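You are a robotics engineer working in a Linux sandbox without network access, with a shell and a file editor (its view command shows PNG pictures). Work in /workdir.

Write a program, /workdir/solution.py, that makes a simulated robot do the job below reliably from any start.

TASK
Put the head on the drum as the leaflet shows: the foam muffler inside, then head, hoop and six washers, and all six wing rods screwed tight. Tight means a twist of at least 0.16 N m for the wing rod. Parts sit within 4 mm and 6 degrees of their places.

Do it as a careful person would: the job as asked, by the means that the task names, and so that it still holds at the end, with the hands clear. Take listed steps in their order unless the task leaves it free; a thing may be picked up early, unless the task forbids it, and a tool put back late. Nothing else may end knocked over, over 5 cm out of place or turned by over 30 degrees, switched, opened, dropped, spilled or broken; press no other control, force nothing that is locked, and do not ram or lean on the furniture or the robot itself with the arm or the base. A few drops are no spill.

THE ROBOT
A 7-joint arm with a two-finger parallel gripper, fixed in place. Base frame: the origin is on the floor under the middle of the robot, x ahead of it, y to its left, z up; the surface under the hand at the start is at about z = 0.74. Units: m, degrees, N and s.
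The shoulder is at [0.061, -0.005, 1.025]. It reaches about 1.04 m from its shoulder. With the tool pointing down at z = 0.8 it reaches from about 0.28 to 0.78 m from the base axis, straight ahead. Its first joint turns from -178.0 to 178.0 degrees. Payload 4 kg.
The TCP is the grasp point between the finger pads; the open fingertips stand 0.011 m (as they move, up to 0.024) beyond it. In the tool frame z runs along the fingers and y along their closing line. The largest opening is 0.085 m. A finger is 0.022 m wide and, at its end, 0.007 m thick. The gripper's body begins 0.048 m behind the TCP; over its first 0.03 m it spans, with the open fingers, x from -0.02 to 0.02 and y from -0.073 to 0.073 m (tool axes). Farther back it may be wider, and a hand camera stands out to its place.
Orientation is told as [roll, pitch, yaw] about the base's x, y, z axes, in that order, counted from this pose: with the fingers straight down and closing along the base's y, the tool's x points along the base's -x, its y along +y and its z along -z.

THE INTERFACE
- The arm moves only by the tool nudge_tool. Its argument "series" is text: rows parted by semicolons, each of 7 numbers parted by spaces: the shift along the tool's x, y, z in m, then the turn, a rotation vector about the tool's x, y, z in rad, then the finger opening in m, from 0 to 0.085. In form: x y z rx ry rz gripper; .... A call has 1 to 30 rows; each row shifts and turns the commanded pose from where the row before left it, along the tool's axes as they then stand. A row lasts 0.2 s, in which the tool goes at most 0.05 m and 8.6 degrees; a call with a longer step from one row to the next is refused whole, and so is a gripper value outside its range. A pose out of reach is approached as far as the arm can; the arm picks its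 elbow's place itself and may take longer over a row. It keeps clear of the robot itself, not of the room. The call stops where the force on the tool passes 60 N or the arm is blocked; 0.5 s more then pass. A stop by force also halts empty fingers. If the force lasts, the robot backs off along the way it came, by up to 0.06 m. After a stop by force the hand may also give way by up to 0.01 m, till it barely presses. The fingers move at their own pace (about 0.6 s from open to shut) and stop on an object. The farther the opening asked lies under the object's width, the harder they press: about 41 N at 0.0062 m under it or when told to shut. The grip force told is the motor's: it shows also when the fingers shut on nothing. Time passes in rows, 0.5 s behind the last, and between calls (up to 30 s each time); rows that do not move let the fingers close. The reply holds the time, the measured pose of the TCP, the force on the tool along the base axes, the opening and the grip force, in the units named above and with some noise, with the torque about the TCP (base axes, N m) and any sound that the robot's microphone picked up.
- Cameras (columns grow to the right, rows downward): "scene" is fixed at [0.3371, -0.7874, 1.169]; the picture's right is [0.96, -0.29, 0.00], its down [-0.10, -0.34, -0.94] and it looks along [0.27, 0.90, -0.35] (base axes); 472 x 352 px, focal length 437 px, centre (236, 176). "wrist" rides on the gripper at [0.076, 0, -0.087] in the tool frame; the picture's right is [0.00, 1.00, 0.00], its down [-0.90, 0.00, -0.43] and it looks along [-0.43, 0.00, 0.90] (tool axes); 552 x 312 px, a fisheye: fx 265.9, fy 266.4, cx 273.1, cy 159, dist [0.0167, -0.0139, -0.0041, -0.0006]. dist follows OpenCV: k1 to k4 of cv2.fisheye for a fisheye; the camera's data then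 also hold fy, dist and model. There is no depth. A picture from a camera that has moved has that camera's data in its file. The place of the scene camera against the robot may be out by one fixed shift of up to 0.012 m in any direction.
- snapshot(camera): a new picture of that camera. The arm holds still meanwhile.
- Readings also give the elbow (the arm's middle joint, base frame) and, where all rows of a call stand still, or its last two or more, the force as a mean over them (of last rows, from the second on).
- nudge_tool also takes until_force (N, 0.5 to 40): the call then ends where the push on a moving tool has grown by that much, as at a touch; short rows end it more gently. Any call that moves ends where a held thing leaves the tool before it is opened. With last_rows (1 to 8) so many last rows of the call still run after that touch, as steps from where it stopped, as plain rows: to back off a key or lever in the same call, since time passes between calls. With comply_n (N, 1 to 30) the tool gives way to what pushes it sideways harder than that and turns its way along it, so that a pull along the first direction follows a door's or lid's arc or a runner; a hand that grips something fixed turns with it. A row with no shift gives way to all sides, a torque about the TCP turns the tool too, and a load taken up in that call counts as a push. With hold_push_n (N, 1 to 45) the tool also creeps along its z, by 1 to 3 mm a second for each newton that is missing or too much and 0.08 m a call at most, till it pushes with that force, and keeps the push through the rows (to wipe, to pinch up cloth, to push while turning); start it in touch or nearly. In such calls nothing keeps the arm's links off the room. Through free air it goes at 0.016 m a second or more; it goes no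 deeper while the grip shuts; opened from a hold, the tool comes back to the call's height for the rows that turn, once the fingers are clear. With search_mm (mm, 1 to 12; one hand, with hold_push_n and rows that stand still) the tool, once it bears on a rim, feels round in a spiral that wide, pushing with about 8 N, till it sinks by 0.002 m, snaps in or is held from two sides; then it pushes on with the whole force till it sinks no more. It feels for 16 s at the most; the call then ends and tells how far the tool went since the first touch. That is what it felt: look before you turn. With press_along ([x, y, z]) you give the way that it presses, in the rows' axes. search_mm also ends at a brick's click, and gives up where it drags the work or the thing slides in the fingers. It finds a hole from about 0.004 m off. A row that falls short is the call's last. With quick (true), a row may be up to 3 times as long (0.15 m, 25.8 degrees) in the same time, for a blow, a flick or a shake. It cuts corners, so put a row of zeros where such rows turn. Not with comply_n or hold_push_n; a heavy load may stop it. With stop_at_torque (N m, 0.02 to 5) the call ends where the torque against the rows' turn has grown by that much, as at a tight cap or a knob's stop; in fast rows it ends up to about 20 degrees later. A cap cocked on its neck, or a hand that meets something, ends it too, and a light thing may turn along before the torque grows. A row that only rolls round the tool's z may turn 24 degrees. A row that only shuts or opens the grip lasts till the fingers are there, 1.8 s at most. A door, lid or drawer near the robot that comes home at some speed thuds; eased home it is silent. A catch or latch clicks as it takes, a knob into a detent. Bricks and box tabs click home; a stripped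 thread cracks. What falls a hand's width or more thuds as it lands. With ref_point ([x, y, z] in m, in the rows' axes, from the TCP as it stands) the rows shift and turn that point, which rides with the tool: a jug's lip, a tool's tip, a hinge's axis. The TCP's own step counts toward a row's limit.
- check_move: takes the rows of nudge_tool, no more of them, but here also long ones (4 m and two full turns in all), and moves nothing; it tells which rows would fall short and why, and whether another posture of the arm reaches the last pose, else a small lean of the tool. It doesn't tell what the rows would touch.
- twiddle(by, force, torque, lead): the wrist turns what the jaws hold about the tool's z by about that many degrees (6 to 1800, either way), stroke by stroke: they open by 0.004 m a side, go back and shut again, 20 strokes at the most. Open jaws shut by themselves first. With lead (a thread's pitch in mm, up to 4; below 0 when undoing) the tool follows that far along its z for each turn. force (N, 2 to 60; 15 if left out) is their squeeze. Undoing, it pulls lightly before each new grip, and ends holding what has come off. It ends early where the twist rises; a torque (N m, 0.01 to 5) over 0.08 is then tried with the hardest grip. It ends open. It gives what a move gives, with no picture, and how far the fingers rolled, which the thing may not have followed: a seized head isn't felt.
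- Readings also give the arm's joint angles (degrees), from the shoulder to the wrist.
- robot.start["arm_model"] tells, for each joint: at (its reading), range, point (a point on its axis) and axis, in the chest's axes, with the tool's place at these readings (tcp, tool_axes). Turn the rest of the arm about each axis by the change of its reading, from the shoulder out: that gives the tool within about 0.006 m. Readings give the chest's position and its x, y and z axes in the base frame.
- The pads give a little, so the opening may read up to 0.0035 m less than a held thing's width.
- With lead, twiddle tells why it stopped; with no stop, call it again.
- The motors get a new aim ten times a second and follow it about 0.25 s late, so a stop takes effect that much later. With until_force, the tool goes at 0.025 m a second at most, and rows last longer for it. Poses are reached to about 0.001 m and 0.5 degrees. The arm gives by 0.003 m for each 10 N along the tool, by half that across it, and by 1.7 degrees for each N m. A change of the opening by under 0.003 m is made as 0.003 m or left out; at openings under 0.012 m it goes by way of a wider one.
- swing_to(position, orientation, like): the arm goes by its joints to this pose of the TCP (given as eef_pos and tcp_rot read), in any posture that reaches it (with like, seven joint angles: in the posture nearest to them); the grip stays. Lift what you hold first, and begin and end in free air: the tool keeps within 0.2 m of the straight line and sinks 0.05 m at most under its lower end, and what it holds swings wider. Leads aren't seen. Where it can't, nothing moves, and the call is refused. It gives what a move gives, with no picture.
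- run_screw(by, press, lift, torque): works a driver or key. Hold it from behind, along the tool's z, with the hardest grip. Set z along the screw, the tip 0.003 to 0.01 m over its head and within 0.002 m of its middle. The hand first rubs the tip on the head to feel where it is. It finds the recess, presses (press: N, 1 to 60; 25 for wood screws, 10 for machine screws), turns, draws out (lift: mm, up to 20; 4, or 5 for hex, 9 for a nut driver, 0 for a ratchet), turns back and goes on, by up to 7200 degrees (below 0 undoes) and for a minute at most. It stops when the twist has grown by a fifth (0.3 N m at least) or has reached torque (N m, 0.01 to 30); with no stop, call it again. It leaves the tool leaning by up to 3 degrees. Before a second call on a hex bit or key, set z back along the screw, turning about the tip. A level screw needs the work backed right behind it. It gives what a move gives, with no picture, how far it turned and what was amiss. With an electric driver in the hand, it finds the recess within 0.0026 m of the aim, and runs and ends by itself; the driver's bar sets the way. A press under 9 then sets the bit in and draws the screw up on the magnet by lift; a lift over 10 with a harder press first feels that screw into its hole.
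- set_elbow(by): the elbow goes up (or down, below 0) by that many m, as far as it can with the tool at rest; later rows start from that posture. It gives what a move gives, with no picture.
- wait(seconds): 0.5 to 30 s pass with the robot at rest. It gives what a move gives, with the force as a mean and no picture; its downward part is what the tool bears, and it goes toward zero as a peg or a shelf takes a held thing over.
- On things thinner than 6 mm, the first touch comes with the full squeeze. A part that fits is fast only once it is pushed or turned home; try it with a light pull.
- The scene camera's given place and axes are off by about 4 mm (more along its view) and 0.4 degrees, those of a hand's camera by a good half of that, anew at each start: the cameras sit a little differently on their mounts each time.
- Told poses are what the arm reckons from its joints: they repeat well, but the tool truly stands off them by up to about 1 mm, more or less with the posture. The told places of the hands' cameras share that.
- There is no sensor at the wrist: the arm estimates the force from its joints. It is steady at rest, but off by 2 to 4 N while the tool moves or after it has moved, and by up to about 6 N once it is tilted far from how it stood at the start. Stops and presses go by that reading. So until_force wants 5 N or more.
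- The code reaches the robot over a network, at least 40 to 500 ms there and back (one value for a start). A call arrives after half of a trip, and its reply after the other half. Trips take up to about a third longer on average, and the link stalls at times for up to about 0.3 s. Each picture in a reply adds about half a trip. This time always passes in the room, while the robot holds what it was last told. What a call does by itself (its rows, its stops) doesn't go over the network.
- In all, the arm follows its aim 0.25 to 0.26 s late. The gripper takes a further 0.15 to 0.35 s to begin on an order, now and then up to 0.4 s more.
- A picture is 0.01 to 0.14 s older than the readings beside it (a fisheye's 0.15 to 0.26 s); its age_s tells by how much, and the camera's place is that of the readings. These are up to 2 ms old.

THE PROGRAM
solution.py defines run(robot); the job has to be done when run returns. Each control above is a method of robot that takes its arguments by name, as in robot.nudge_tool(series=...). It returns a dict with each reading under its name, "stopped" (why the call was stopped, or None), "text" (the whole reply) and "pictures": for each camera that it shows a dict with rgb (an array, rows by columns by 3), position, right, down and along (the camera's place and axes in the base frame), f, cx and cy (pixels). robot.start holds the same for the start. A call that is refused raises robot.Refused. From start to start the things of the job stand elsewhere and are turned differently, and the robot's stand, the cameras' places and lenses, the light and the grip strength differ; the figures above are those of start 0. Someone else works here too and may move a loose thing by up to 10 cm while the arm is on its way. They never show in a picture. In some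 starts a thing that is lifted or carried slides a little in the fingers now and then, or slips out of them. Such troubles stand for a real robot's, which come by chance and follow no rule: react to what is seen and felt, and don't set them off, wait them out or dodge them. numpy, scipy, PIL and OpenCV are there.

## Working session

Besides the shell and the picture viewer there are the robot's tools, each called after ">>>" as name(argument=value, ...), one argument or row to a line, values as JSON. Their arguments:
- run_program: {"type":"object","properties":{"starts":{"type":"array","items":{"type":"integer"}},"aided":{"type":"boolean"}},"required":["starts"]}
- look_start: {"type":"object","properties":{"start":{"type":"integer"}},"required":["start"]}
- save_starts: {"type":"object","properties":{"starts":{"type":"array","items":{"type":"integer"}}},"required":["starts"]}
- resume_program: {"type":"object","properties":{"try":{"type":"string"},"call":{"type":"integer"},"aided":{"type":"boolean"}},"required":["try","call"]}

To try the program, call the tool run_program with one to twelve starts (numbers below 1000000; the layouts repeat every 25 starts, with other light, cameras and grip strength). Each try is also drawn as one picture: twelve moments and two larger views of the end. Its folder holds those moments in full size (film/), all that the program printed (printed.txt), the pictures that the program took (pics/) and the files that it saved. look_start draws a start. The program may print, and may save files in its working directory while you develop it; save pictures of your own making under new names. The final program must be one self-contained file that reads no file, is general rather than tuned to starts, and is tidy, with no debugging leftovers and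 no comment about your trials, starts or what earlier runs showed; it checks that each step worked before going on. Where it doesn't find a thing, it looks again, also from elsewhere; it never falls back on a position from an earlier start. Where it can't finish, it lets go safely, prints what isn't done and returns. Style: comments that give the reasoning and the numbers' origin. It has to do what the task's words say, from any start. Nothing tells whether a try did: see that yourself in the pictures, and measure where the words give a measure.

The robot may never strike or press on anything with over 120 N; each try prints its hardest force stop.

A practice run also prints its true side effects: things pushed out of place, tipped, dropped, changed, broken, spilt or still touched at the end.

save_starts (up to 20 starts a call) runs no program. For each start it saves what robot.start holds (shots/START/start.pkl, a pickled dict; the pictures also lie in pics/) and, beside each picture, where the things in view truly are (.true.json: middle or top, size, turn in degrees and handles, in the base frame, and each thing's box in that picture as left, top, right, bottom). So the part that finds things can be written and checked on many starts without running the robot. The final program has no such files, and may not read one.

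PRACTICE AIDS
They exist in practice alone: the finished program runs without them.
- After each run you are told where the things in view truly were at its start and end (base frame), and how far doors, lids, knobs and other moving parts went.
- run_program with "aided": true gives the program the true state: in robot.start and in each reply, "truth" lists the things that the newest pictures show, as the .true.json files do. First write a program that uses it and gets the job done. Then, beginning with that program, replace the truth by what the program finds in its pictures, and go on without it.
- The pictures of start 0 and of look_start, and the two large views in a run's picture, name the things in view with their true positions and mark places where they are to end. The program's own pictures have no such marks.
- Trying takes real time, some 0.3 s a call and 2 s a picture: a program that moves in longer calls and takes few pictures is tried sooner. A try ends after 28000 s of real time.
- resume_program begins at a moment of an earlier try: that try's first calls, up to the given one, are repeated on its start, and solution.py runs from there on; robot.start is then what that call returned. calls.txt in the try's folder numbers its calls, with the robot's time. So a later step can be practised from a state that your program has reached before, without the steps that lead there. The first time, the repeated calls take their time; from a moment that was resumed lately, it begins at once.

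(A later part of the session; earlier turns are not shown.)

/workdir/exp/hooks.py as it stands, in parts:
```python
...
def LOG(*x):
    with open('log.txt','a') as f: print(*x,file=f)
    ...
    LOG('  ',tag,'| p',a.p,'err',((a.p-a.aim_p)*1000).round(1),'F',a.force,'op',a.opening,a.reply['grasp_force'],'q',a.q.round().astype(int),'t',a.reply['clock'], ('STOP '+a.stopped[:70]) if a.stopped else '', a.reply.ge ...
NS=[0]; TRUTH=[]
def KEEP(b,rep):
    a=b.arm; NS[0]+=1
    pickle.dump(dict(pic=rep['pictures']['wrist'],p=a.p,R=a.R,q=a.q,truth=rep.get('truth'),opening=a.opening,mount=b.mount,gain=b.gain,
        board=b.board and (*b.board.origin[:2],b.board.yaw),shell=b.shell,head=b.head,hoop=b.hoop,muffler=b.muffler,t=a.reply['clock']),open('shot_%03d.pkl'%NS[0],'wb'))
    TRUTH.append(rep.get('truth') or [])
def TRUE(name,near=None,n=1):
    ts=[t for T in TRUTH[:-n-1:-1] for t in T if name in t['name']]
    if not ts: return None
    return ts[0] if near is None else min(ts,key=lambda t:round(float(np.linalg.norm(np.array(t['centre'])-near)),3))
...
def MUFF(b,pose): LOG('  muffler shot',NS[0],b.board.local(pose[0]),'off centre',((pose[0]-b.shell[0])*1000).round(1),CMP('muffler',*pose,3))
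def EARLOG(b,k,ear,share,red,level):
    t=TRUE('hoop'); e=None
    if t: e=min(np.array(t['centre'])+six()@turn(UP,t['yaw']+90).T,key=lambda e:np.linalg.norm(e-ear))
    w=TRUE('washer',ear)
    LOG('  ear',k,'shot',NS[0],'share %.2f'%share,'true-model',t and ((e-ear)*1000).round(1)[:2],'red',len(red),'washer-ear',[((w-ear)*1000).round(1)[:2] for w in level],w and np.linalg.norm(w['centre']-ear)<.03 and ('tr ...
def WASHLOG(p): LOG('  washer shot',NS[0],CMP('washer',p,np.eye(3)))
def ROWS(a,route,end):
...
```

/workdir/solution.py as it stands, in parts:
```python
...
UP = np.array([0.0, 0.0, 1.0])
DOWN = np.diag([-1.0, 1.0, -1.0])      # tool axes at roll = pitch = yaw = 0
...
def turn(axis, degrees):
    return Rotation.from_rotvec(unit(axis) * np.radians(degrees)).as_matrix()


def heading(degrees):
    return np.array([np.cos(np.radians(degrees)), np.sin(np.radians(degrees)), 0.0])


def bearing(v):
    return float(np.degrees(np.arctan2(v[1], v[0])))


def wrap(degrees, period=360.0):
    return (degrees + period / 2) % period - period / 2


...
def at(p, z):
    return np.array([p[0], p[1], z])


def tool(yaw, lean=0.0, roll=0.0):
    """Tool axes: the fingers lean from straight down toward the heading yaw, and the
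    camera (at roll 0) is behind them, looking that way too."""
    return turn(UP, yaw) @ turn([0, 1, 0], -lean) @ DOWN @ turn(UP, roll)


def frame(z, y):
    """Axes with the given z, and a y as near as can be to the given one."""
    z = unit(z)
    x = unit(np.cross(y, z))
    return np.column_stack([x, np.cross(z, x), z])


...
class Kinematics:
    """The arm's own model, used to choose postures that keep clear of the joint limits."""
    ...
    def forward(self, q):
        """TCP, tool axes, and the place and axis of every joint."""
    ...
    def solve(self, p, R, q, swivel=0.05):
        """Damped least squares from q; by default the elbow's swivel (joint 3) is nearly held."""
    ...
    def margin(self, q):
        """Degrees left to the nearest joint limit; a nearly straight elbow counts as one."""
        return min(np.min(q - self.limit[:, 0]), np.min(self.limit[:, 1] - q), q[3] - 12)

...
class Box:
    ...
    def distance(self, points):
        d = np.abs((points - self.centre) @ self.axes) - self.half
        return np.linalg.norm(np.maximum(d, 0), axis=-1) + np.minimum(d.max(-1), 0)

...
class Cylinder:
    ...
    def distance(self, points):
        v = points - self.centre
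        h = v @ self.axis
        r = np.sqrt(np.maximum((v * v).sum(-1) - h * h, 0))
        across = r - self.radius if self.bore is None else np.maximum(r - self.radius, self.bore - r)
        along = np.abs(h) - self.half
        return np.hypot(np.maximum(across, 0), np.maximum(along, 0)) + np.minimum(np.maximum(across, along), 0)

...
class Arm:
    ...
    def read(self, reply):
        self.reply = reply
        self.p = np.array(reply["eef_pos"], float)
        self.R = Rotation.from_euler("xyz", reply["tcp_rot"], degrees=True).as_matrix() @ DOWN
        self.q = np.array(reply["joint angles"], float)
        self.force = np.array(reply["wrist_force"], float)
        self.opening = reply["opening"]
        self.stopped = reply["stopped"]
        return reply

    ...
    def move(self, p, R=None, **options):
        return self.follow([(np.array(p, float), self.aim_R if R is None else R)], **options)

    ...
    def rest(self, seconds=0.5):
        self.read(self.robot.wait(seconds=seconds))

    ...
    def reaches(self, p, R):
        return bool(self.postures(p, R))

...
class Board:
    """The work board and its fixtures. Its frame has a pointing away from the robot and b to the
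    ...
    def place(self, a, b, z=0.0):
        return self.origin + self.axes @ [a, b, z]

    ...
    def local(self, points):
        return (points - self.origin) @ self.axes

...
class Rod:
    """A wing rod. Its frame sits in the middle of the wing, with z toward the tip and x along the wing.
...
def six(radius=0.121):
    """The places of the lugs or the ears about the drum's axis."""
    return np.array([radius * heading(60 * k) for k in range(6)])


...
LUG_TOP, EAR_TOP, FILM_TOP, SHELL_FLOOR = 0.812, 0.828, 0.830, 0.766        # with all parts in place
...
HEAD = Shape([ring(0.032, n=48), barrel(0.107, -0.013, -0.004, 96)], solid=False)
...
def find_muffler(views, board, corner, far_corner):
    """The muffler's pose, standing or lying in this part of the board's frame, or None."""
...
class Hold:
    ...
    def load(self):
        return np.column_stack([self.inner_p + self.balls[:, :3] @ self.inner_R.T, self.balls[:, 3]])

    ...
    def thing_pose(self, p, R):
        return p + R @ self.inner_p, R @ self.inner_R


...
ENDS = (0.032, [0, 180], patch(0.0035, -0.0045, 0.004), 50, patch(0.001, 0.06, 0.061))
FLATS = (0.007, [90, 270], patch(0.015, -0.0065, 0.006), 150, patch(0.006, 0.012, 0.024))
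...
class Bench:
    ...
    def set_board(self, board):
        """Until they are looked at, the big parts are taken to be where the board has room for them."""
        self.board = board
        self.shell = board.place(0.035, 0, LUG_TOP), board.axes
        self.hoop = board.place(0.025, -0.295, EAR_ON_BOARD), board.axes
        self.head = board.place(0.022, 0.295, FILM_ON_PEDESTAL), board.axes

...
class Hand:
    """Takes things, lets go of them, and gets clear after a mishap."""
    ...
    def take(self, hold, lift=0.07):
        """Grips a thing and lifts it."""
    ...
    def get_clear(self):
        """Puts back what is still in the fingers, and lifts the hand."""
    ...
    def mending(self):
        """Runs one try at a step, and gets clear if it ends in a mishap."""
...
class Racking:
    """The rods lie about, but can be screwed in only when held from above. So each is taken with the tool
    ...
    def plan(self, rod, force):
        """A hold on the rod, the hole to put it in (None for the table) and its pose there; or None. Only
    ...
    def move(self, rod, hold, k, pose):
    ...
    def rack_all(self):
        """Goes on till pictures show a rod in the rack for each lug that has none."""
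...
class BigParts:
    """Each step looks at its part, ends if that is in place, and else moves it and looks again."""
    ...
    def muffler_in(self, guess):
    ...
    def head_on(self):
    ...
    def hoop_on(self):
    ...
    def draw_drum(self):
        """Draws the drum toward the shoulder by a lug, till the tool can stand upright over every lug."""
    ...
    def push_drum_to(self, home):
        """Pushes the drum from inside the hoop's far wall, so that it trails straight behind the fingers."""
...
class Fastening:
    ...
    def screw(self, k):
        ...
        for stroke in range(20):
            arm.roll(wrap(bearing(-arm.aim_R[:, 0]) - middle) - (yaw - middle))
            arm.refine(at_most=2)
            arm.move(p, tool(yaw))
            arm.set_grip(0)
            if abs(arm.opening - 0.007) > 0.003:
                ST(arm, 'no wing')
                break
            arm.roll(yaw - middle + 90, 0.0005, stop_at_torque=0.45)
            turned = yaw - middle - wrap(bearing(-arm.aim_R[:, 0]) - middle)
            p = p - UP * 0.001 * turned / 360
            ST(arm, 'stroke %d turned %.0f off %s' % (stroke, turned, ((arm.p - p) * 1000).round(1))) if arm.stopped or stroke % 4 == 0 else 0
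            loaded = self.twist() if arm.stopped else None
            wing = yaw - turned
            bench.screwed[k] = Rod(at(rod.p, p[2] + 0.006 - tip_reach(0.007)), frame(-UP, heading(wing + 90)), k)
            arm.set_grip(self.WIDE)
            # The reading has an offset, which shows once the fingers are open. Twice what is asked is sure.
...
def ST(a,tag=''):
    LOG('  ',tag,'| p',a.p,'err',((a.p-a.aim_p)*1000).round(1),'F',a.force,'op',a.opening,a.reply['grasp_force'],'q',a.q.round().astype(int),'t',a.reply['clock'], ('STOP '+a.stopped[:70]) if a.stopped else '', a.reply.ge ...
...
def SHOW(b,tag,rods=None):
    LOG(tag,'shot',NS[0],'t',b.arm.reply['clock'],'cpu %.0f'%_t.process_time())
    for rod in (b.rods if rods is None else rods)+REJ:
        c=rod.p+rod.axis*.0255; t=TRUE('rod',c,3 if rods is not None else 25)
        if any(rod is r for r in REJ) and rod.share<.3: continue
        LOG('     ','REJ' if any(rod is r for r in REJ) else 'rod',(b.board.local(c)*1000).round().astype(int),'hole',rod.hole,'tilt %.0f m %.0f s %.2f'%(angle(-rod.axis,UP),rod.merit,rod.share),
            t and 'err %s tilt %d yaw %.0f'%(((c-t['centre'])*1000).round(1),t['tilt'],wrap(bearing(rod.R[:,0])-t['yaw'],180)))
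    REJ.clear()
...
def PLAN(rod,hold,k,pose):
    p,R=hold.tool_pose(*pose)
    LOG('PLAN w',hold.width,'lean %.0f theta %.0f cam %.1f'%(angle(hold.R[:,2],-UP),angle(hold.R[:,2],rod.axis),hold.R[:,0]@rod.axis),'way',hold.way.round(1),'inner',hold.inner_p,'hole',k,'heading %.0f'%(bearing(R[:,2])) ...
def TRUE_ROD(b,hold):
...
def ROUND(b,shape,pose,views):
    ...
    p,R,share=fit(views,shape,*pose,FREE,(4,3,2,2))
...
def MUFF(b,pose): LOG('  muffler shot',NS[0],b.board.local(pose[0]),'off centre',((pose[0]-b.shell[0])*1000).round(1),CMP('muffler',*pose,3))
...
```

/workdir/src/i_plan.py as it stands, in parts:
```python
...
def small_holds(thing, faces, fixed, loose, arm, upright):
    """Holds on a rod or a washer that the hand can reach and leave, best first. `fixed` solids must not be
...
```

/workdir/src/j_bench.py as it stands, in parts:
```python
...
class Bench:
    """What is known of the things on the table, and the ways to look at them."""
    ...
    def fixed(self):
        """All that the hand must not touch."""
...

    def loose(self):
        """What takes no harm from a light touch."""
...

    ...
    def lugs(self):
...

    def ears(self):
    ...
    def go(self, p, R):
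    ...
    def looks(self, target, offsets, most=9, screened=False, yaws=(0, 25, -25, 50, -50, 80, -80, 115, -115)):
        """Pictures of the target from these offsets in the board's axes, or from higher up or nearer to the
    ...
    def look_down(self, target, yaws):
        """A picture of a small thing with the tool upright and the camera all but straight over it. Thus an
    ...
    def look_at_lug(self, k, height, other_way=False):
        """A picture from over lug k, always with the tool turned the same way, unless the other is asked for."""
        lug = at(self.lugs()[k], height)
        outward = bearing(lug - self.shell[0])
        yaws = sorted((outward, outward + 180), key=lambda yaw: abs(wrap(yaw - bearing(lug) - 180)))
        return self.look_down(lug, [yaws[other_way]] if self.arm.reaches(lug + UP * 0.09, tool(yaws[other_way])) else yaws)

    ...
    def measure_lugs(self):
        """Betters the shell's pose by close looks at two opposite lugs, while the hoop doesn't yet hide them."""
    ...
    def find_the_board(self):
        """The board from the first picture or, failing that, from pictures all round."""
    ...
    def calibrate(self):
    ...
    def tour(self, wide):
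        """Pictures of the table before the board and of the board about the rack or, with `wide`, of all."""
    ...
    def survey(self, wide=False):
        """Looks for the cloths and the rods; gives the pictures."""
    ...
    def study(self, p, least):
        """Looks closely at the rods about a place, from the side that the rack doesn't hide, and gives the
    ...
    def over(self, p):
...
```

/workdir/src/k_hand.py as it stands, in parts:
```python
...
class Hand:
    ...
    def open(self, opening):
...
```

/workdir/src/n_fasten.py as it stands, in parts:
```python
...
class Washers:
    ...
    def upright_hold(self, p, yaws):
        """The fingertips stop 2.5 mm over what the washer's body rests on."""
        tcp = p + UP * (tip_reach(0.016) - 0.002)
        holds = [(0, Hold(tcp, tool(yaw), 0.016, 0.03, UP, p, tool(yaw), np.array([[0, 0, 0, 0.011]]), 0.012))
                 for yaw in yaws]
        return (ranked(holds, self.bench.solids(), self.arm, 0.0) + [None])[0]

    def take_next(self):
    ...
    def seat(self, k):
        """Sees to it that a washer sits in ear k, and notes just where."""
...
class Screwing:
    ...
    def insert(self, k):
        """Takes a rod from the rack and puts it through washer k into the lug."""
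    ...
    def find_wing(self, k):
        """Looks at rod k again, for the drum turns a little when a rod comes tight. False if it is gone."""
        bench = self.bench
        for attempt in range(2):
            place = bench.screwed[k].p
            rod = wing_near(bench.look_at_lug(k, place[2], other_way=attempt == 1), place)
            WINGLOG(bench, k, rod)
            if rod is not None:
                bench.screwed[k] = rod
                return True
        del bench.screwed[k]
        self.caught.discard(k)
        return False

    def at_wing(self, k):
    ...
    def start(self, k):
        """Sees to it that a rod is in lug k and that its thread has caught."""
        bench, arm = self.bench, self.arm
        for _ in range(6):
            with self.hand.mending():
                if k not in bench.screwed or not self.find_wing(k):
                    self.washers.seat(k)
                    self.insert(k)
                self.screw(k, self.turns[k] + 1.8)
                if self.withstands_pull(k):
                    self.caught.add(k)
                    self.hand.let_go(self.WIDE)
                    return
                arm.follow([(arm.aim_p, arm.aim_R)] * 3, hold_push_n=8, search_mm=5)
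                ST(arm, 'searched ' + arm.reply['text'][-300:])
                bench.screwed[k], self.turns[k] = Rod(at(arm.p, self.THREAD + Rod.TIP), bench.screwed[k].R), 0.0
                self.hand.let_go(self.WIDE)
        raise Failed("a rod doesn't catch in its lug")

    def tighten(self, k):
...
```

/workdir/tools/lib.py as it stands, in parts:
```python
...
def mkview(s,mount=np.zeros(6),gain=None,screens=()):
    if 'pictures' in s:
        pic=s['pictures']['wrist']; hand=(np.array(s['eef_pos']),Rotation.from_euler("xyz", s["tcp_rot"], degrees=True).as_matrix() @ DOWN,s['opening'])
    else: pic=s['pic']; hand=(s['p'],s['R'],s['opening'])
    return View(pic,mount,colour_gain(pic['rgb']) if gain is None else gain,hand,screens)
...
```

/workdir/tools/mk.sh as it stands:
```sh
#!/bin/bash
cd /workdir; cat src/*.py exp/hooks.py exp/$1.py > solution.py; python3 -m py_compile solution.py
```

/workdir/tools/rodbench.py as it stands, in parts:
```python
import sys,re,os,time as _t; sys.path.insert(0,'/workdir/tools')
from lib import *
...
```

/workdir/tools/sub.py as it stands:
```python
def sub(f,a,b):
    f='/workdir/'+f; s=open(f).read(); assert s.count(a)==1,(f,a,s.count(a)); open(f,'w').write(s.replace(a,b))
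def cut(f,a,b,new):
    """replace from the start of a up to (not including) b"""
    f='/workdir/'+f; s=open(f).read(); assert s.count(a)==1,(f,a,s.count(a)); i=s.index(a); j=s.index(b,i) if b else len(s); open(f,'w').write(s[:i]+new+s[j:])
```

```bash
cd /workdir && cat > /tmp/ed5.py <<'EOF'
import sys; sys.path.insert(0,'/workdir/tools')
from sub import *
sub('src/j_bench.py','''        return self.look_down(lug, [yaws[other_way]] if self.arm.reaches(lug + UP * 0.09, tool(yaws[other_way])) else yaws)''',
'''        return self.look_down(lug, [yaws[other_way]])''')
sub('src/n_fasten.py','''                return True
        del bench.screwed[k]
        self.caught.discard(k)
        return False
''','''                return True
        if k not in self.caught:
            del bench.screwed[k]
        return k in self.caught
''')
sub('src/n_fasten.py','''                    self.caught.add(k)
''','''                    self.caught.add(k)
                    if len(self.caught) == 2:
                        bench.hoop = at(bench.shell[0], EAR_TOP), bench.shell[1]
''')
cut('exp/hooks.py','def EARLOG(','def WASHLOG(','''def EARLOG(b,k,p,share,ear):
    t=TRUE('hoop'); e=None
    if t: e=min(np.array(t['centre'])+six()@turn(UP,t['yaw']+90).T,key=lambda e:np.linalg.norm(e-p))
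    w=TRUE('washer',p)
    LOG('  ear',k,'shot',NS[0],'bare' if ear is None else 'washer-ear %s'%((p-ear)*1000).round(1)[:2],'%.2f'%share,'true ear-model',t and ((e-p)*1000).round(1)[:2],w and np.linalg.norm(w['centre']-p)<.03 and ('true washer',((w['centre']-p)*1000).round(1),w['tilt']))
def LUGLOG(b,near,far,c,s):
    t=TRUE('shell')
    LOG('  lugs shot',NS[0],'%.2f %.2f'%(c,s),'near',((near-b.lugs()[3])*1000).round(1),'far',((far-b.lugs()[0])*1000).round(1),'dist %.1f'%(np.linalg.norm(far-near)*1000),t and ('true-model',((t['centre']-(near+far)/2)*1000).round(1)[:2],round(wrap(t['yaw']+90-bearing(far-near),60),1)))
def WINGLOG(b,k,rod):
    old=b.screwed[k]; t=TRUE('rod',old.p); s=TRUE('shell')
    LOG('  wing',k,'shot',NS[0],rod and 'moved %s %.0f'%(((rod.p-old.p)*1000).round(1)[:2],wrap(bearing(rod.R[:,0])-bearing(old.R[:,0]),180)),t and ('true',((t['centre']-(rod or old).p)*1000).round(1)[:2],t['centre'][2],t['tilt']),s and ('shell',s['centre'],s['yaw']))
def DROPPED(b):
    rep=b.robot.snapshot(camera='scene'); LOG('   DROPPED',b.arm.p,[(t['name'],t['centre'],t.get('tilt')) for t in rep.get('truth',[])])
def LAYOUT(robot):
    import json
    mine=sorted(tuple(t['centre']) for t in robot.start.get('truth',[]))
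    def score(n):
        th=[t['centre'] for c in ('wrist','scene') for t in json.load(open('/workdir/shots/%d/pics/000_%s.true.json'%(n,c)))['things']]
        return sum(min(np.linalg.norm(np.array(th)-m,axis=1))<.002 for m in mine)
    return max(range(25),key=score) if mine else None
''')
sub('exp/hooks.py','''    a=b.arm; NS[0]+=1
''','''    a=b.arm; NS[0]+=1
    if a.reply['clock']>LIMIT[0]: raise KeyError('watchdog')
''')
sub('exp/hooks.py','NS=[0]; TRUTH=[]','NS=[0]; TRUTH=[]; LIMIT=[3600]')
EOF
python3 /tmp/ed5.py
cat > exp/j1.py <<'EOF'
def collect(b,hand,racking,big,washers,screwing,step,seed):
    rng=np.random.default_rng(seed); arm=b.arm
    step('head'); big.head_on()
    step('rack')
    for rod in sorted([r for r in b.rods if r.hole is None],key=lambda r:-b.board.rack.distance(r.p))[:4]:
        with hand.mending():
            rod=b.study(rod.p+.012*rod.axis,375); plan=rod and racking.plan(rod,False)
            if plan: racking.move(rod,*plan)
    step('draw'); big.draw_drum(); b.measure_lugs(); step('hoop'); big.hoop_on()
    def fallen(name,old):
        b.over(at(hand.lost_at,.79)); TRUTH.append(b.robot.snapshot(camera='scene')['truth']); 
        new=[t for T in TRUTH[-3:] for t in T if name in t['name'] and all(np.linalg.norm(np.array(t['centre'])-o)>.012 for o in old)]
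        del TRUTH[-1]
        LOG('FALLEN shot',NS[0],'from',hand.lost_at,new[:1] and (new[0]['centre'],new[0]['tilt'],new[0]['yaw']))
        return np.array(new[0]['centre']) if new else None
    def drop(target,f,z):
        p=at(arm.p+(target-arm.p)*f,z); b.go(p,arm.aim_R)
        hand.lost_at=hand.hold.thing_pose(arm.p,arm.R)[0]; hand.open(.03); arm.rest(2); LOG(arm.reply.get('sound'))
    old=[at(s,.773) for s in b.board.washer_seats]
    for k in range(6):
        step('drop washer')
        try:
            washers.take_next(); ear=b.ears()[rng.integers(6)]
            if k==0: drop(ear+[.002,.003,0],1,.862)
            else: drop(ear,[0,.0,.2,.5,.8,.95][k],[0,.83,.88,.9,.9,.9][k])
            p=fallen('washer',old)
            if p is not None:
                old.append(p); b.looks(p,[(0,-.09,.12),(-.09,0,.12),(0,.09,.12),(.09,0,.12)]); b.look_down(p,bearing(p)+180+np.arange(-90,91,30))
        except Failed as e: LOG('x',e); hand.get_clear()
    old=[r.p+r.axis*.0255 for r in b.rods]
    for rod in [r for r in b.rods if r.hole is not None][:5]:
        step('drop rod')
        try:
            b.rods.remove(rod); hand.take(next(small_holds(rod,(FLATS,ENDS),b.fixed(),b.loose(),arm,True)),lift=.055)
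            drop(at(b.shell[0],0)+rng.uniform(-.09,.09,3),1,.94)
            p=fallen('rod',old)
            if p is not None:
                old.append(p); b.looks(p,[(.012,-.055,.155),(.055,0,.155),(.012,.055,.155),(-.05,0,.155)])
        except Failed as e: LOG('x',e); hand.get_clear()
    step('tour'); b.tour(True)
def run(robot):
    import traceback
    b=Bench(robot); hand=Hand(b); racking=Racking(hand); big=BigParts(hand,racking); washers=Washers(hand); screwing=Screwing(hand,racking,washers)
    def step(n): LOG('=====',n,'t',b.arm.reply['clock'],'cpu %.0f'%_t.process_time())
    try:
        layout=LAYOUT(robot); LOG('layout',layout)
        b.find_the_board(); b.calibrate(); views=b.survey()
        if layout in COLLECT: return collect(b,hand,racking,big,washers,screwing,step,layout)
        pose=find_muffler(views,b.board,(-0.36,-0.4),(0.0,0.4))
        step('muffler'); big.muffler_in(pose and pose[0])
        step('head'); big.head_on()
        step('rack'); racking.rack_all(); home=b.shell[0]
        step('draw'); big.draw_drum(); b.measure_lugs()
        step('hoop'); big.hoop_on()
        step('washers')
        for k in range(6): washers.seat(k)
        for k in (3,0,2,5,1,4): step('start %d'%k); screwing.start(k)
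        for k in (3,0,2,5,1,4): step('tighten %d'%k); screwing.tighten(k)
        step('check')
        for k in (3,0): screwing.tighten(k)
        step('home'); big.push_drum_to(home); b.over(at(home,.83))
        step('DONE')
    except Exception: LOG(traceback.format_exc()); step('FAILED')
COLLECT=(3,8,12)
EOF
tools/mk.sh j1; python3 -m pyflakes solution.py 2>&1 | head; python3 tools/rods.py 2>/dev/null | cut -c1-250 | head -30
```

```text
python3.13: No module named pyflakes
0 [0.708 0.065] M(-200,-135,770|y41 t0) (-247,403,750|y120 t75) (-219,395,747|y39 t96) (-200,254,747|y-74 t96) (-180,137,748|y19 t80) (-164,291,772|y-91 t14) (-142,216,790|y0 t0)
1 [0.658 0.015] M(-201,-103,770|y141 t0) (-209,300,747|y-130 t96) (-203,199,747|y-97 t96) (-180,335,748|y-152 t79) (-121,207,789|y-25 t7) (-117,156,761|y157 t96) (-101,475,747|y-57 t96)
2 [0.658 0.065] M(-155,-110,784|y-100 t0) (-216,436,747|y-59 t96) (-205,234,747|y-34 t96) (-201,346,747|y-77 t96) (-176,383,758|y-90 t60) (-163,153,761|y5 t96)
3 [0.658 0.165] M(-230,-131,770|y-19 t0) (-212,286,747|y155 t96) (-209,221,747|y144 t96) (-181,420,747|y-14 t96) (-142,216,790|y0 t0) (-142,263,790|y0 t0) (-88,144,761|y-153 t96)
4 [ 0.658 -0.035] M(-228,-105,770|y-128 t0) (-289,430,747|y179 t96) (-271,310,747|y131 t96) (-192,318,747|y128 t96) (-167,460,747|y-123 t81) (-133,149,790|y-82 t1) (-106,200,761|y9 t96)
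5 [0.419 0.582] M(-135,-121,784|y-180 t0) (-127,440,757|y-20 t60) (-185,354,751|y-68 t104) (-217,274,747|y25 t96) (-161,264,789|y-103 t4) (-200,133,747|y-119 t96) (-106,211,761|y-193 t96)
6 [ 0.582 -0.419] M(-208,140,770|y48 t0) (-183,196,747|y149 t96) (-229,246,747|y153 t96) (-141,169,790|y0 t0) (-190,302,747|y-42 t96) (-217,398,747|y-23 t96) (-141,357,790|y0 t0)
7 [0.658 0.065] M(-238,-96,770|y-150 t0) (-307,401,747|y124 t96) (-239,273,747|y20 t96) (-231,437,747|y-82 t96) (-194,331,747|y-135 t81) (-142,216,790|y0 t0) (-67,154,761|y68 t96)
8 [ 0.708 -0.135] M(-201,-115,770|y-49 t0) (-243,331,747|y4 t96) (-241,398,747|y97 t96) (-220,95,747|y-48 t96) (-203,399,747|y102 t96) (-191,354,750|y-107 t75) (-142,216,790|y0 t0)
9 [0.658 0.015] M(-235,-130,770|y67 t0) (-275,356,747|y-85 t96) (-220,232,747|y-139 t96) (-186,151,747|y-173 t96) (-174,414,749|y159 t78) (-142,217,790|y0 t0) (-89,463,747|y132 t96)
10 [ 0.658 -0.035] M(-212,-126,770|y-140 t0) (-258,370,747|y-12 t96) (-226,458,746|y-16 t90) (-209,289,747|y19 t96) (-201,396,747|y16 t96) (-142,169,790|y0 t0) (-142,216,790|y0 t0)
11 [ 0.708 -0.085] M(-132,-100,784|y-90 t0) (-234,347,747|y-44 t96) (-223,198,747|y-103 t96) (-216,445,747|y-28 t96) (-142,217,790|y0 t0) (-142,405,790|y0 t0) (-42,147,761|y34 t96)
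12 [ 0.658 -0.135] M(-226,-95,770|y-162 t0) (-259,389,747|y82 t96) (-253,271,747|y61 t96) (-200,283,747|y-29 t96) (-186,415,747|y-173 t96) (-142,216,790|y0 t0) (-91,148,761|y-27 t96)
13 [0.658 0.165] M(-221,-117,770|y75 t0) (-203,169,747|y-72 t96) (-203,348,747|y-95 t96) (-200,256,747|y-90 t96) (-199,289,746|y143 t83) (-199,423,747|y31 t96) (-142,216,790|y0 t0)
14 [ 0.658 -0.035] M(-231,-122,767|y-89 t90) (-290,285,747|y-26 t96) (-199,174,747|y132 t96) (-194,403,747|y-5 t96) (-184,265,747|y-22 t96) (-182,323,747|y-30 t96) (-105,153,761|y132 t96)
15 [0.658 0.165] M(-132,-100,784|y-90 t0) (-229,344,746|y-177 t84) (-209,335,747|y6 t96) (-189,251,747|y6 t96) (-189,399,748|y-139 t80) (-161,367,789|y83 t2) (-61,157,761|y-108 t96)
16 [0.708 0.065] M(-228,-110,770|y-41 t0) (-218,250,750|y161 t75) (-201,395,747|y-109 t96) (-196,309,753|y-139 t96) (-191,124,747|y-170 t96) (-180,321,747|y-3 t96) (-174,180,772|y161 t1)
17 [ 0.658 -0.035] M(-150,-101,784|y-45 t0) (-237,419,747|y43 t96) (-222,272,747|y99 t96) (-208,326,747|y143 t96) (-174,482,749|y-101 t95) (-142,216,790|y0 t0) (-43,157,761|y-90 t96)
18 [0.658 0.065] M(-132,-100,784|y-90 t0) (-260,343,747|y76 t96) (-250,236,747|y-34 t96) (-178,461,748|y-165 t78) (-142,169,790|y0 t0) (-142,216,790|y0 t0) (-142,358,790|y0 t0)
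19 [0.708 0.065] M(-238,-132,770|y-1 t0) (-282,397,747|y-143 t96) (-218,261,747|y179 t96) (-208,320,747|y81 t96) (-208,419,747|y-122 t96) (-190,216,747|y-130 t96) (-90,147,761|y-48 t96)
20 [0.708 0.015] M(-237,151,770|y-69 t0) (-257,381,747|y-41 t96) (-228,325,747|y153 t96) (-211,431,747|y134 t96) (-172,330,772|y-31 t0) (-108,221,763|y-153 t77) (-37,154,761|y-34 t96)
21 [0.658 0.165] M(-125,-98,784|y-89 t0) (-196,319,747|y-128 t81) (-193,256,750|y-82 t75) (-183,-124,752|y-101 t72) (-168,440,747|y-40 t96) (-142,310,790|y0 t0) (-27,156,761|y-55 t96)
22 [0.658 0.065] M(-201,-109,770|y94 t0) (-294,397,747|y173 t96) (-229,315,747|y-102 t96) (-216,396,747|y35 t96) (-201,186,747|y7 t96) (-142,216,790|y0 t0) (-45,144,761|y69 t96)
23 [0.658 0.165] M(-219,-129,770|y14 t0) (-244,287,747|y78 t96) (-220,387,747|y-100 t96) (-208,321,747|y-108 t96) (-201,431,747|y-106 t96) (-142,216,790|y0 t0) (-127,140,761|y117 t96)
24 [0.708 0.015] M(-195,-112,777|y150 t17) (-257,404,747|y-24 t96) (-250,219,747|y108 t96) (-196,199,751|y-176 t77) (-168,351,772|y-63 t5) (-152,457,746|y142 t89) (-74,154,761|y-8 t96)
```

```bash
cd /workdir && cat > tools/lint.py <<'EOF'
import ast,sys,builtins,symtable,re
f=sys.argv[1] if len(sys.argv)>1 else '/workdir/solution.py'
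src=open(f).read(); tree=ast.parse(src); top=symtable.symtable(src,f,'exec')
G={s.get_name() for s in top.get_symbols() if s.is_assigned() or s.is_imported() or s.is_namespace()}|set(dir(builtins))
used=set()
def walk(t):
    for s in t.get_symbols():
        if s.is_referenced() and (s.is_global() or t is top):
            used.add(s.get_name())
            if s.get_name() not in G: print('undefined',s.get_name(),'in',t.get_name())
        if t.get_type()=='function' and s.is_local() and not s.is_referenced() and not s.is_parameter() and s.get_name()!='_' and not any(s.get_name() in [x.get_name() for x in c.get_symbols()] for c in t.get_children()): print('unused local',s.get_name(),'in',t.get_name())
    for c in t.get_children(): walk(c)
walk(top)
print('unused globals',sorted(G-used-set(dir(builtins))))
attrs={}
for c in [n for n in ast.walk(tree) if isinstance(n,ast.ClassDef)]:
    a=attrs[c.name]=set()
    for n in ast.walk(c):
        if isinstance(n,ast.FunctionDef): a.add(n.name)
        if isinstance(n,ast.Attribute) and isinstance(n.ctx,ast.Store) and getattr(n.value,'id','')=='self': a.add(n.attr)
    for n in c.body:
        if isinstance(n,ast.Assign): a|={x.id for t in n.targets for x in ast.walk(t) if isinstance(x,ast.Name)}
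    for n in ast.walk(c):
        if isinstance(n,ast.Attribute) and getattr(n.value,'id','')=='self' and n.attr not in a: print('self.',n.attr,c.name,n.lineno)
kinds=dict(bench='Bench',arm='Arm',hand='Hand',hold='Hold',view='View',board='Board',rod='Rod',racking='Racking',kin='Kinematics',Rod='Rod',Board='Board',washer='Washer',Washer='Washer')
seen=set()
for n in ast.walk(tree):
    if isinstance(n,ast.Attribute):
        seen.add(n.attr) if isinstance(n.ctx,ast.Load) else 0
        o=getattr(n.value,'id',None) or getattr(n.value,'attr',None)
        if o in kinds and kinds[o] in attrs and n.attr not in attrs[kinds[o]]: print(o,'.',n.attr,n.lineno)
print('unused attrs',[(c,a) for c in attrs for a in attrs[c] if a not in seen and not a.startswith('__') and '"%s"'%a not in src])
EOF
python3 tools/lint.py
cat > tools/mock.py <<'EOF'
"""kinematic dry run: no physics, vision stubbed"""
exec(open('/workdir/tools/lib.py').read())
class Mock:
    class Refused(Exception): pass
    def __init__(s,n):
        s.start=pickle.load(open(f'/workdir/shots/{n}/start.pkl','rb')); s.kin=Kinematics(s.start); s.q=np.array(s.start['joint angles'],float)
        s.p,s.R=s.kin.forward(s.q); s.t=0; s.op=.085; s.width=lambda:0; s.roll=0; s.torque=0; s.stop=lambda o:False
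    def rep(s,stopped=None):
        return dict(eef_pos=s.p.copy(),tcp_rot=Rotation.from_matrix(s.R@DOWN.T).as_euler('xyz',degrees=True),wrist_force=[0,0,0],ft_torque=[0,0,s.torque*(s.op<.02)],opening=s.op,grasp_force=20,stopped=stopped,clock=s.t,text='',**{'joint angles':s.q.copy()})
    def nudge_tool(s,series,**o):
        rows=np.array([r.split() for r in series.split(';')],float); assert len(rows)<=30
        for r in rows:
            assert np.linalg.norm(r[:3])<=.0501 and np.degrees(np.linalg.norm(r[3:6]))<=(24 if not r[3:5].any() else 8.6) and 0<=r[6]<=.085,r
            s.p=s.p+s.R@r[:3]; s.R=s.R@Rotation.from_rotvec(r[3:6]).as_matrix(); s.t+=.2
            q=s.kin.solve(s.p,s.R,s.q,1)
            if q is None or s.kin.margin(q)<-8: print('   MOCK short',s.p,None if q is None else q.round())
            else: s.q=q
            s.op=max(r[6],s.width()) if r[6]<s.op else r[6]
            if s.stop(o): s.t+=.8; return s.rep('stop')
        s.t+=.8; return s.rep()
    def wait(s,seconds): s.t+=seconds+.3; return s.rep()
    def swing_to(s,position,orientation,like):
        s.p=np.array(position); s.R=Rotation.from_euler('xyz',orientation,degrees=True).as_matrix()@DOWN; s.q=s.kin.solve(s.p,s.R,like); s.t+=5; return s.rep()
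    def snapshot(s,camera): s.t+=.5; return dict(pictures=s.start['pictures'])
for h in 'KEEP ROUND MUFF EARLOG WASHLOG WINGLOG LUGLOG SHOW DROPPED TRUE_ROD'.split(): globals()[h]=lambda *a:None
def setup(n):
    r=Mock(n); b=Bench(r); o,yaw,th=layout(n); b.set_board(Board(o[0],o[1],yaw)); hand=Hand(b); W=[0]
    g=hand.grip
    def grip(hold): W[0]=hold.width; g(hold); W[0]=.007
    hand.grip=grip; r.width=lambda:W[0]
    return r,b,hand
EOF
cat > /tmp/m1.py <<'EOF'
exec(open('/workdir/tools/mock.py').read())
import time
n=int(sys.argv[1]); r,b,hand=setup(n); racking=Racking(hand); big=BigParts(hand,racking); washers=Washers(hand); scr=Screwing(hand,racking,washers)
if len(sys.argv)>2: ST=PLAN=lambda *a:None
b.rods=[Rod(h+UP*.023,frame(-UP,heading(30*k)),k) for k,h in enumerate(b.board.rack_holes)]
st=dict(m=0,h=0,o=0)
def locate(shape,guess):
    b.over(guess)
    return (guess,b.shell[1] if shape is not HEAD else np.eye(3))
b.locate=locate
def lm(g): b.muffler=(g,np.eye(3))
b.locate_muffler=lm
big.muffler_in(b.board.place(-.2,-.13,.77)); print('muffler',r.t)
big.head_on(); print('head',r.t); home=b.shell[0]
big.draw_drum(); b.sight=lambda v,s,pose,k:(pose[0]+pose[1]@six()[k],.9); b.measure_lugs(); print('draw',r.t,b.board.local(b.shell[0]))
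big.hoop_on(); print('hoop',r.t)
put=[]
pi=washers.put_in
def put_in(e,R): pi(e,R); put.append(e)
washers.put_in=put_in
washer_near=lambda v,p:(p,True) if p[2]<.8 or any(np.linalg.norm(p-e)<.01 for e in put) else (None,False)
for k in range(6): washers.seat(k)
print('washers',r.t)
racked_rod=lambda v,e,board,k:Rod(board.rack_holes[k]+UP*.023,frame(-UP,heading(30*k)),k)
rod_evidence=lambda v:None
wing_near=lambda v,p:min(b.screwed.values(),key=lambda x:np.linalg.norm(x.p-p))
wp=scr.withstands_pull; scr.withstands_pull=lambda k:wp(k) or True
for k in (3,0,2,5,1,4): scr.start(k); print('start',k,r.t,scr.turns[k])
r.torque=.6
for k in (3,0,2,5,1,4):
    r.stop=lambda o:'stop_at_torque' in o and scr.turns[k]>5.8
    scr.tighten(k); print('tight',k,r.t,scr.turns[k])
big.push_drum_to(home); print('done',r.t,time.process_time())
EOF
python3 /tmp/m1.py 0 q 2>&1 | grep -v "twist\|pull\|drag" | tail -50
```

```text
unused local tip in hand_shape
unused local back in hand_shape
unused local thick in hand_shape
unused local outer in hand_shape
unused local step in sweep
unused local twist in sweep
unused local rays in depth
unused local score in seek
unused local seats in misses
unused local other in misses
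unused local fine in small_holds
unused local p in chrome
unused local R in chrome
unused local centre in chrome
unused local axes in chrome
unused local k in chrome
unused local side in study
unused local cost in hole_poses
unused local ahead in stand
unused local level in move_muffler
unused local axes in move_hoop
unused local tcp in upright_hold
unused local level in take_next
unused local p in PLAN
unused globals ['TRUE_HELD', 'minimize', 'run']
unused attrs [('Arm', 'direct'), ('Face', 'covered')]
Traceback (most recent call last):
  File "/tmp/m1.py", line 3, in <module>
    n=int(sys.argv[1]); r,b,hand=setup(n); racking=Racking(hand); big=BigParts(hand,racking); washers=Washers(hand); scr=Screwing(hand,racking,washers)
                                 ~~~~~^^^
  File "<string>", line 27, in setup
  File "<string>", line 7, in __init__
ValueError: too many values to unpack (expected 2)
```

```bash
cd /workdir && sed -i 's/s.p,s.R=s.kin.forward(s.q);/s.p,s.R=s.kin.forward(s.q)[:2];/' tools/mock.py && sed -i "/unused local/d" tools/lint.py && for n in 0 5 6; do python3 /tmp/m1.py $n q 2>&1 | grep -v "twist\|pull\|drag" | tail -50; done
```

```text
PLAN muffler ring lean 0 0.055
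muffler 36.39999999999997
PLAN head az 52 dip 30 to 330
   SWING [ 33.  60. -21. 113. -73. -98. 103.] -> [ 0. 35.  0. 71. -0. 62.  0.] 11s rows would give [ -25.   45.  -53.   70. -140.  -70.  154.]
head 96.40000000000023
draw need 0.11
draw need 0.0
draw 130.00000000000037 [-0.0744 -0.0113  0.812 ]
hoop miss 300.6
hoop miss 0.0
hoop 168.79999999999959
MISHAP a thing slipped from the fingers t 186.39999999999932
MISHAP a thing slipped from the fingers t 207.79999999999902
MISHAP a thing slipped from the fingers t 229.1999999999987
MISHAP a thing slipped from the fingers t 250.5999999999984
MISHAP a thing slipped from the fingers t 271.99999999999807
MISHAP a thing slipped from the fingers t 293.39999999999776
MISHAP a thing slipped from the fingers t 314.79999999999745
MISHAP a thing slipped from the fingers t 336.19999999999715
Traceback (most recent call last):
  File "/tmp/m1.py", line 22, in <module>
    for k in range(6): washers.seat(k)
                       ~~~~~~~~~~~~^^^
  File "/workdir/src/n_fasten.py", line 82, in seat
    raise Failed("a washer doesn't sit in its ear")
Failed: a washer doesn't sit in its ear
PLAN muffler ring lean 15 0.055
   SWING [ 62.  44.  21.  82. -11.  71.  20.] -> [  51.   62.    0.   19.  -14.   93. -113.] 6s rows would give [ 62.  66.  35.  41. -47.  78. -96.]
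muffler 40.80000000000003
PLAN head az 51 dip 23 to 330
   SWING [ 96.  61.  -4.  96. -85. -84. 113.] -> [54. 38.  0. 65.  1. 65. -5.] 11s rows would give [ 78.  45.  53.  66. -38.  72.  19.]
head 100.80000000000028
draw need 0.14
draw need 0.0
draw 134.80000000000035 [-0.1014 -0.0317  0.812 ]
hoop miss 292.0
hoop miss 0.0
hoop 171.9999999999996
MISHAP a thing slipped from the fingers t 191.19999999999925
MISHAP a thing slipped from the fingers t 215.39999999999878
MISHAP a thing slipped from the fingers t 239.9999999999983
MISHAP a thing slipped from the fingers t 264.19999999999783
MISHAP a thing slipped from the fingers t 288.79999999999734
MISHAP a thing slipped from the fingers t 312.9999999999969
MISHAP a thing slipped from the fingers t 337.7999999999964
MISHAP a thing slipped from the fingers t 362.1999999999959
Traceback (most recent call last):
  File "/tmp/m1.py", line 22, in <module>
    for k in range(6): washers.seat(k)
                       ~~~~~~~~~~~~^^^
  File "/workdir/src/n_fasten.py", line 82, in seat
    raise Failed("a washer doesn't sit in its ear")
Failed: a washer doesn't sit in its ear
   SWING [-45.  43. -96.  88.  43.  95. 133.] -> [-45.  36.   0.  55.  -1.  77.   4.] 11s rows would give [-61.  42. -32.  68.  24.  64. -11.]
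PLAN muffler ring lean 0 0.055
muffler 42.0
PLAN head az 65 dip 30 to 330
   SWING [-14.  58.  -4.  31.   4.  79.  -0.] -> [-47.  38.   0.  90. 104. -55.  27.] 12s rows would give [-84.  93. -84.  92.  71.  26. 116.]
   SWING [-61.  67. -14.  94.  80. -73.  73.] -> [ -5.  44.  -0. 108. -76. -75. 117.] 11s rows would give [ -24.   66.  -28.  105.  -60. -101.  112.]
   SWING [  0.  58.  -2. 110. -78. -82. 102.] -> [-45.  37.   0.  67.  -1.  64.   4.] 11s rows would give [-21.  43.  51.  68. -38.  72.  28.]
head 115.60000000000018
draw need 0.13
draw need 0.0
draw 149.39999999999986 [-0.0942 -0.0144  0.812 ]
hoop miss 304.9
hoop miss 0.0
hoop 187.39999999999907
MISHAP a thing slipped from the fingers t 205.79999999999876
MISHAP a thing slipped from the fingers t 228.39999999999839
MISHAP a thing slipped from the fingers t 250.999999999998
MISHAP a thing slipped from the fingers t 273.59999999999764
MISHAP a thing slipped from the fingers t 296.39999999999725
MISHAP a thing slipped from the fingers t 318.9999999999969
MISHAP a thing slipped from the fingers t 341.7999999999965
MISHAP a thing slipped from the fingers t 364.5999999999961
Traceback (most recent call last):
  File "/tmp/m1.py", line 22, in <module>
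    for k in range(6): washers.seat(k)
                       ~~~~~~~~~~~~^^^
  File "/workdir/src/n_fasten.py", line 82, in seat
    raise Failed("a washer doesn't sit in its ear")
Failed: a washer doesn't sit in its ear
```

```bash
cd /workdir && python3 - <<'EOF'
import sys; sys.path.insert(0,'/workdir/tools')
from sub import *
sub('src/n_fasten.py','np.array([[0, 0, 0, 0.011]]), 0.012))','np.array([[0, 0, 0, 0.011]]), 0.012, 0.0025))')
sub('tools/mock.py',"""    def grip(hold): W[0]=hold.width; g(hold); W[0]=.007
    hand.grip=grip; r.width=lambda:W[0]""","""    def grip(hold): W[0]=hold.width; g(hold); W[0]=.007
    hand.grip=grip; r.width=lambda:hand.hold.width if hand.hold else W[0]""")
EOF
for n in 0 5 6; do python3 /tmp/m1.py $n q 2>&1 | grep -v "twist\|pull\|drag" | sed -n '/hoop miss 0/,$p'; done
```

```text
hoop miss 0.0
hoop 168.79999999999959
washers 355.99999999999596
start 3 436.3999999999943 1.8749999999999998
start 0 532.3999999999936 1.9583333333333333
start 2 631.0000000000031 2.1666666666666665
   SWING [ 44.  44.   8.  68.  -6.  68. -36.] -> [ 36.  49.   0.  45.  -0.  86. 144.] 7s rows would give [ 24.  55. -32.  55.  27.  76. 129.]
   SWING [ 36.  51.  -0.  55.   0.  74. 143.] -> [-5. 50.  0. 43. -0. 87.  1.] 6s rows would give [  8.  53.  34.  50. -27.  84.  14.]
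start 5 729.2000000000104 2.25
start 1 826.0000000000194 2.25
start 4 921.2000000000284 2.25
tight 3 1015.0000000000367 5.896739267441016
tight 0 1108.8000000000452 5.980072565586335
tight 2 1205.8000000000543 6.188405845237111
tight 5 1302.4000000000633 6.271739274276185
   SWING [-18.  56. -39.  48.  31.  84.  68.] -> [10. 46.  0. 52. -0. 83. 50.] 6s rows would give [ -4.  50. -36.  53.  27.  83.  36.]
tight 1 1400.6000000000713 6.271739318969142
tight 4 1495.0000000000798 6.271739202798942
done 1507.6000000000813 73.863407471
hoop miss 0.0
hoop 171.9999999999996
washers 360.7999999999959
start 3 446.9999999999942 2.25
start 0 542.5999999999949 2.0416666666666665
start 2 627.6000000000026 1.8333333333333333
start 5 729.0000000000127 2.125
start 1 820.8000000000218 2.0
   SWING [ 87.  56. -16.  49.  16.  66. -12.] -> [ 96.  60.  -0.  23.   9.  84. 144.] 7s rows would give [ 90.  68. -33.  26.  41.  79. 135.]
   SWING [ 63.  46.  30.  68. -16.  85.  23.] -> [47. 30.  0. 81. -0. 69. -4.] 6s rows would give [ 68.  35.  34.  86. -21.  65.  13.]
start 4 926.0000000000302 2.291666666666667
tight 3 1019.8000000000386 6.27173919744638
tight 0 1113.800000000047 6.063405918609289
tight 2 1210.8000000000561 5.855072572249279
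tight 5 1307.6000000000652 6.1467392031074075
tight 1 1399.8000000000732 6.021739253048428
tight 4 1494.0000000000816 6.313405864431675
   SWING [ 29.  36. -31.  84.  19.  65.  62.] -> [57. 37.  0. 72. -0. 51. 91.] 6s rows would give [ 41.  45. -32.  78.  33.  45.  68.]
done 1511.8000000000832 86.314312576
hoop miss 0.0
hoop 187.39999999999907
washers 376.99999999999534
start 3 471.9999999999931 2.1666666666666665
   SWING [ -8.  40.   7.  75.  -5.  65. -45.] -> [-16.  43.   0.  56.   0.  80. 136.] 7s rows would give [-32.  52. -36.  64.  29.  72. 118.]
start 0 570.9999999999968 2.25
   SWING [-38.  65.  17.  17. -16.  98.  96.] -> [-21.  33.   0.  76.   0.  72. -84.] 6s rows would give [  5.  41.  48.  82. -31.  71. -60.]
start 2 672.2000000000057 2.2083333333333335
start 5 770.8000000000154 2.25
start 1 864.400000000024 2.25
start 4 951.8000000000322 1.8333333333333333
tight 3 1045.6000000000406 6.188405850746918
tight 0 1139.600000000049 6.271739134424124
tight 2 1236.8000000000582 6.2300724710676265
tight 5 1333.6000000000672 6.271739175896171
   SWING [-62.  55. -37.  49.  30.  84.  72.] -> [-35.  45.   0.  52.   0.  82.  50.] 6s rows would give [-48.  50. -34.  54.  25.  83.  36.]
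tight 1 1431.6000000000752 6.271739158670513
tight 4 1525.8000000000836 5.855072727982416
done 1539.4000000000854 77.708098309
```

```bash
cd /workdir && tools/mk.sh j1 && python3 tools/lint.py && cp -r src /tmp/src_024
```

```text
unused globals ['TRUE_HELD', 'minimize', 'run']
unused attrs [('Arm', 'direct'), ('Face', 'covered')]
```

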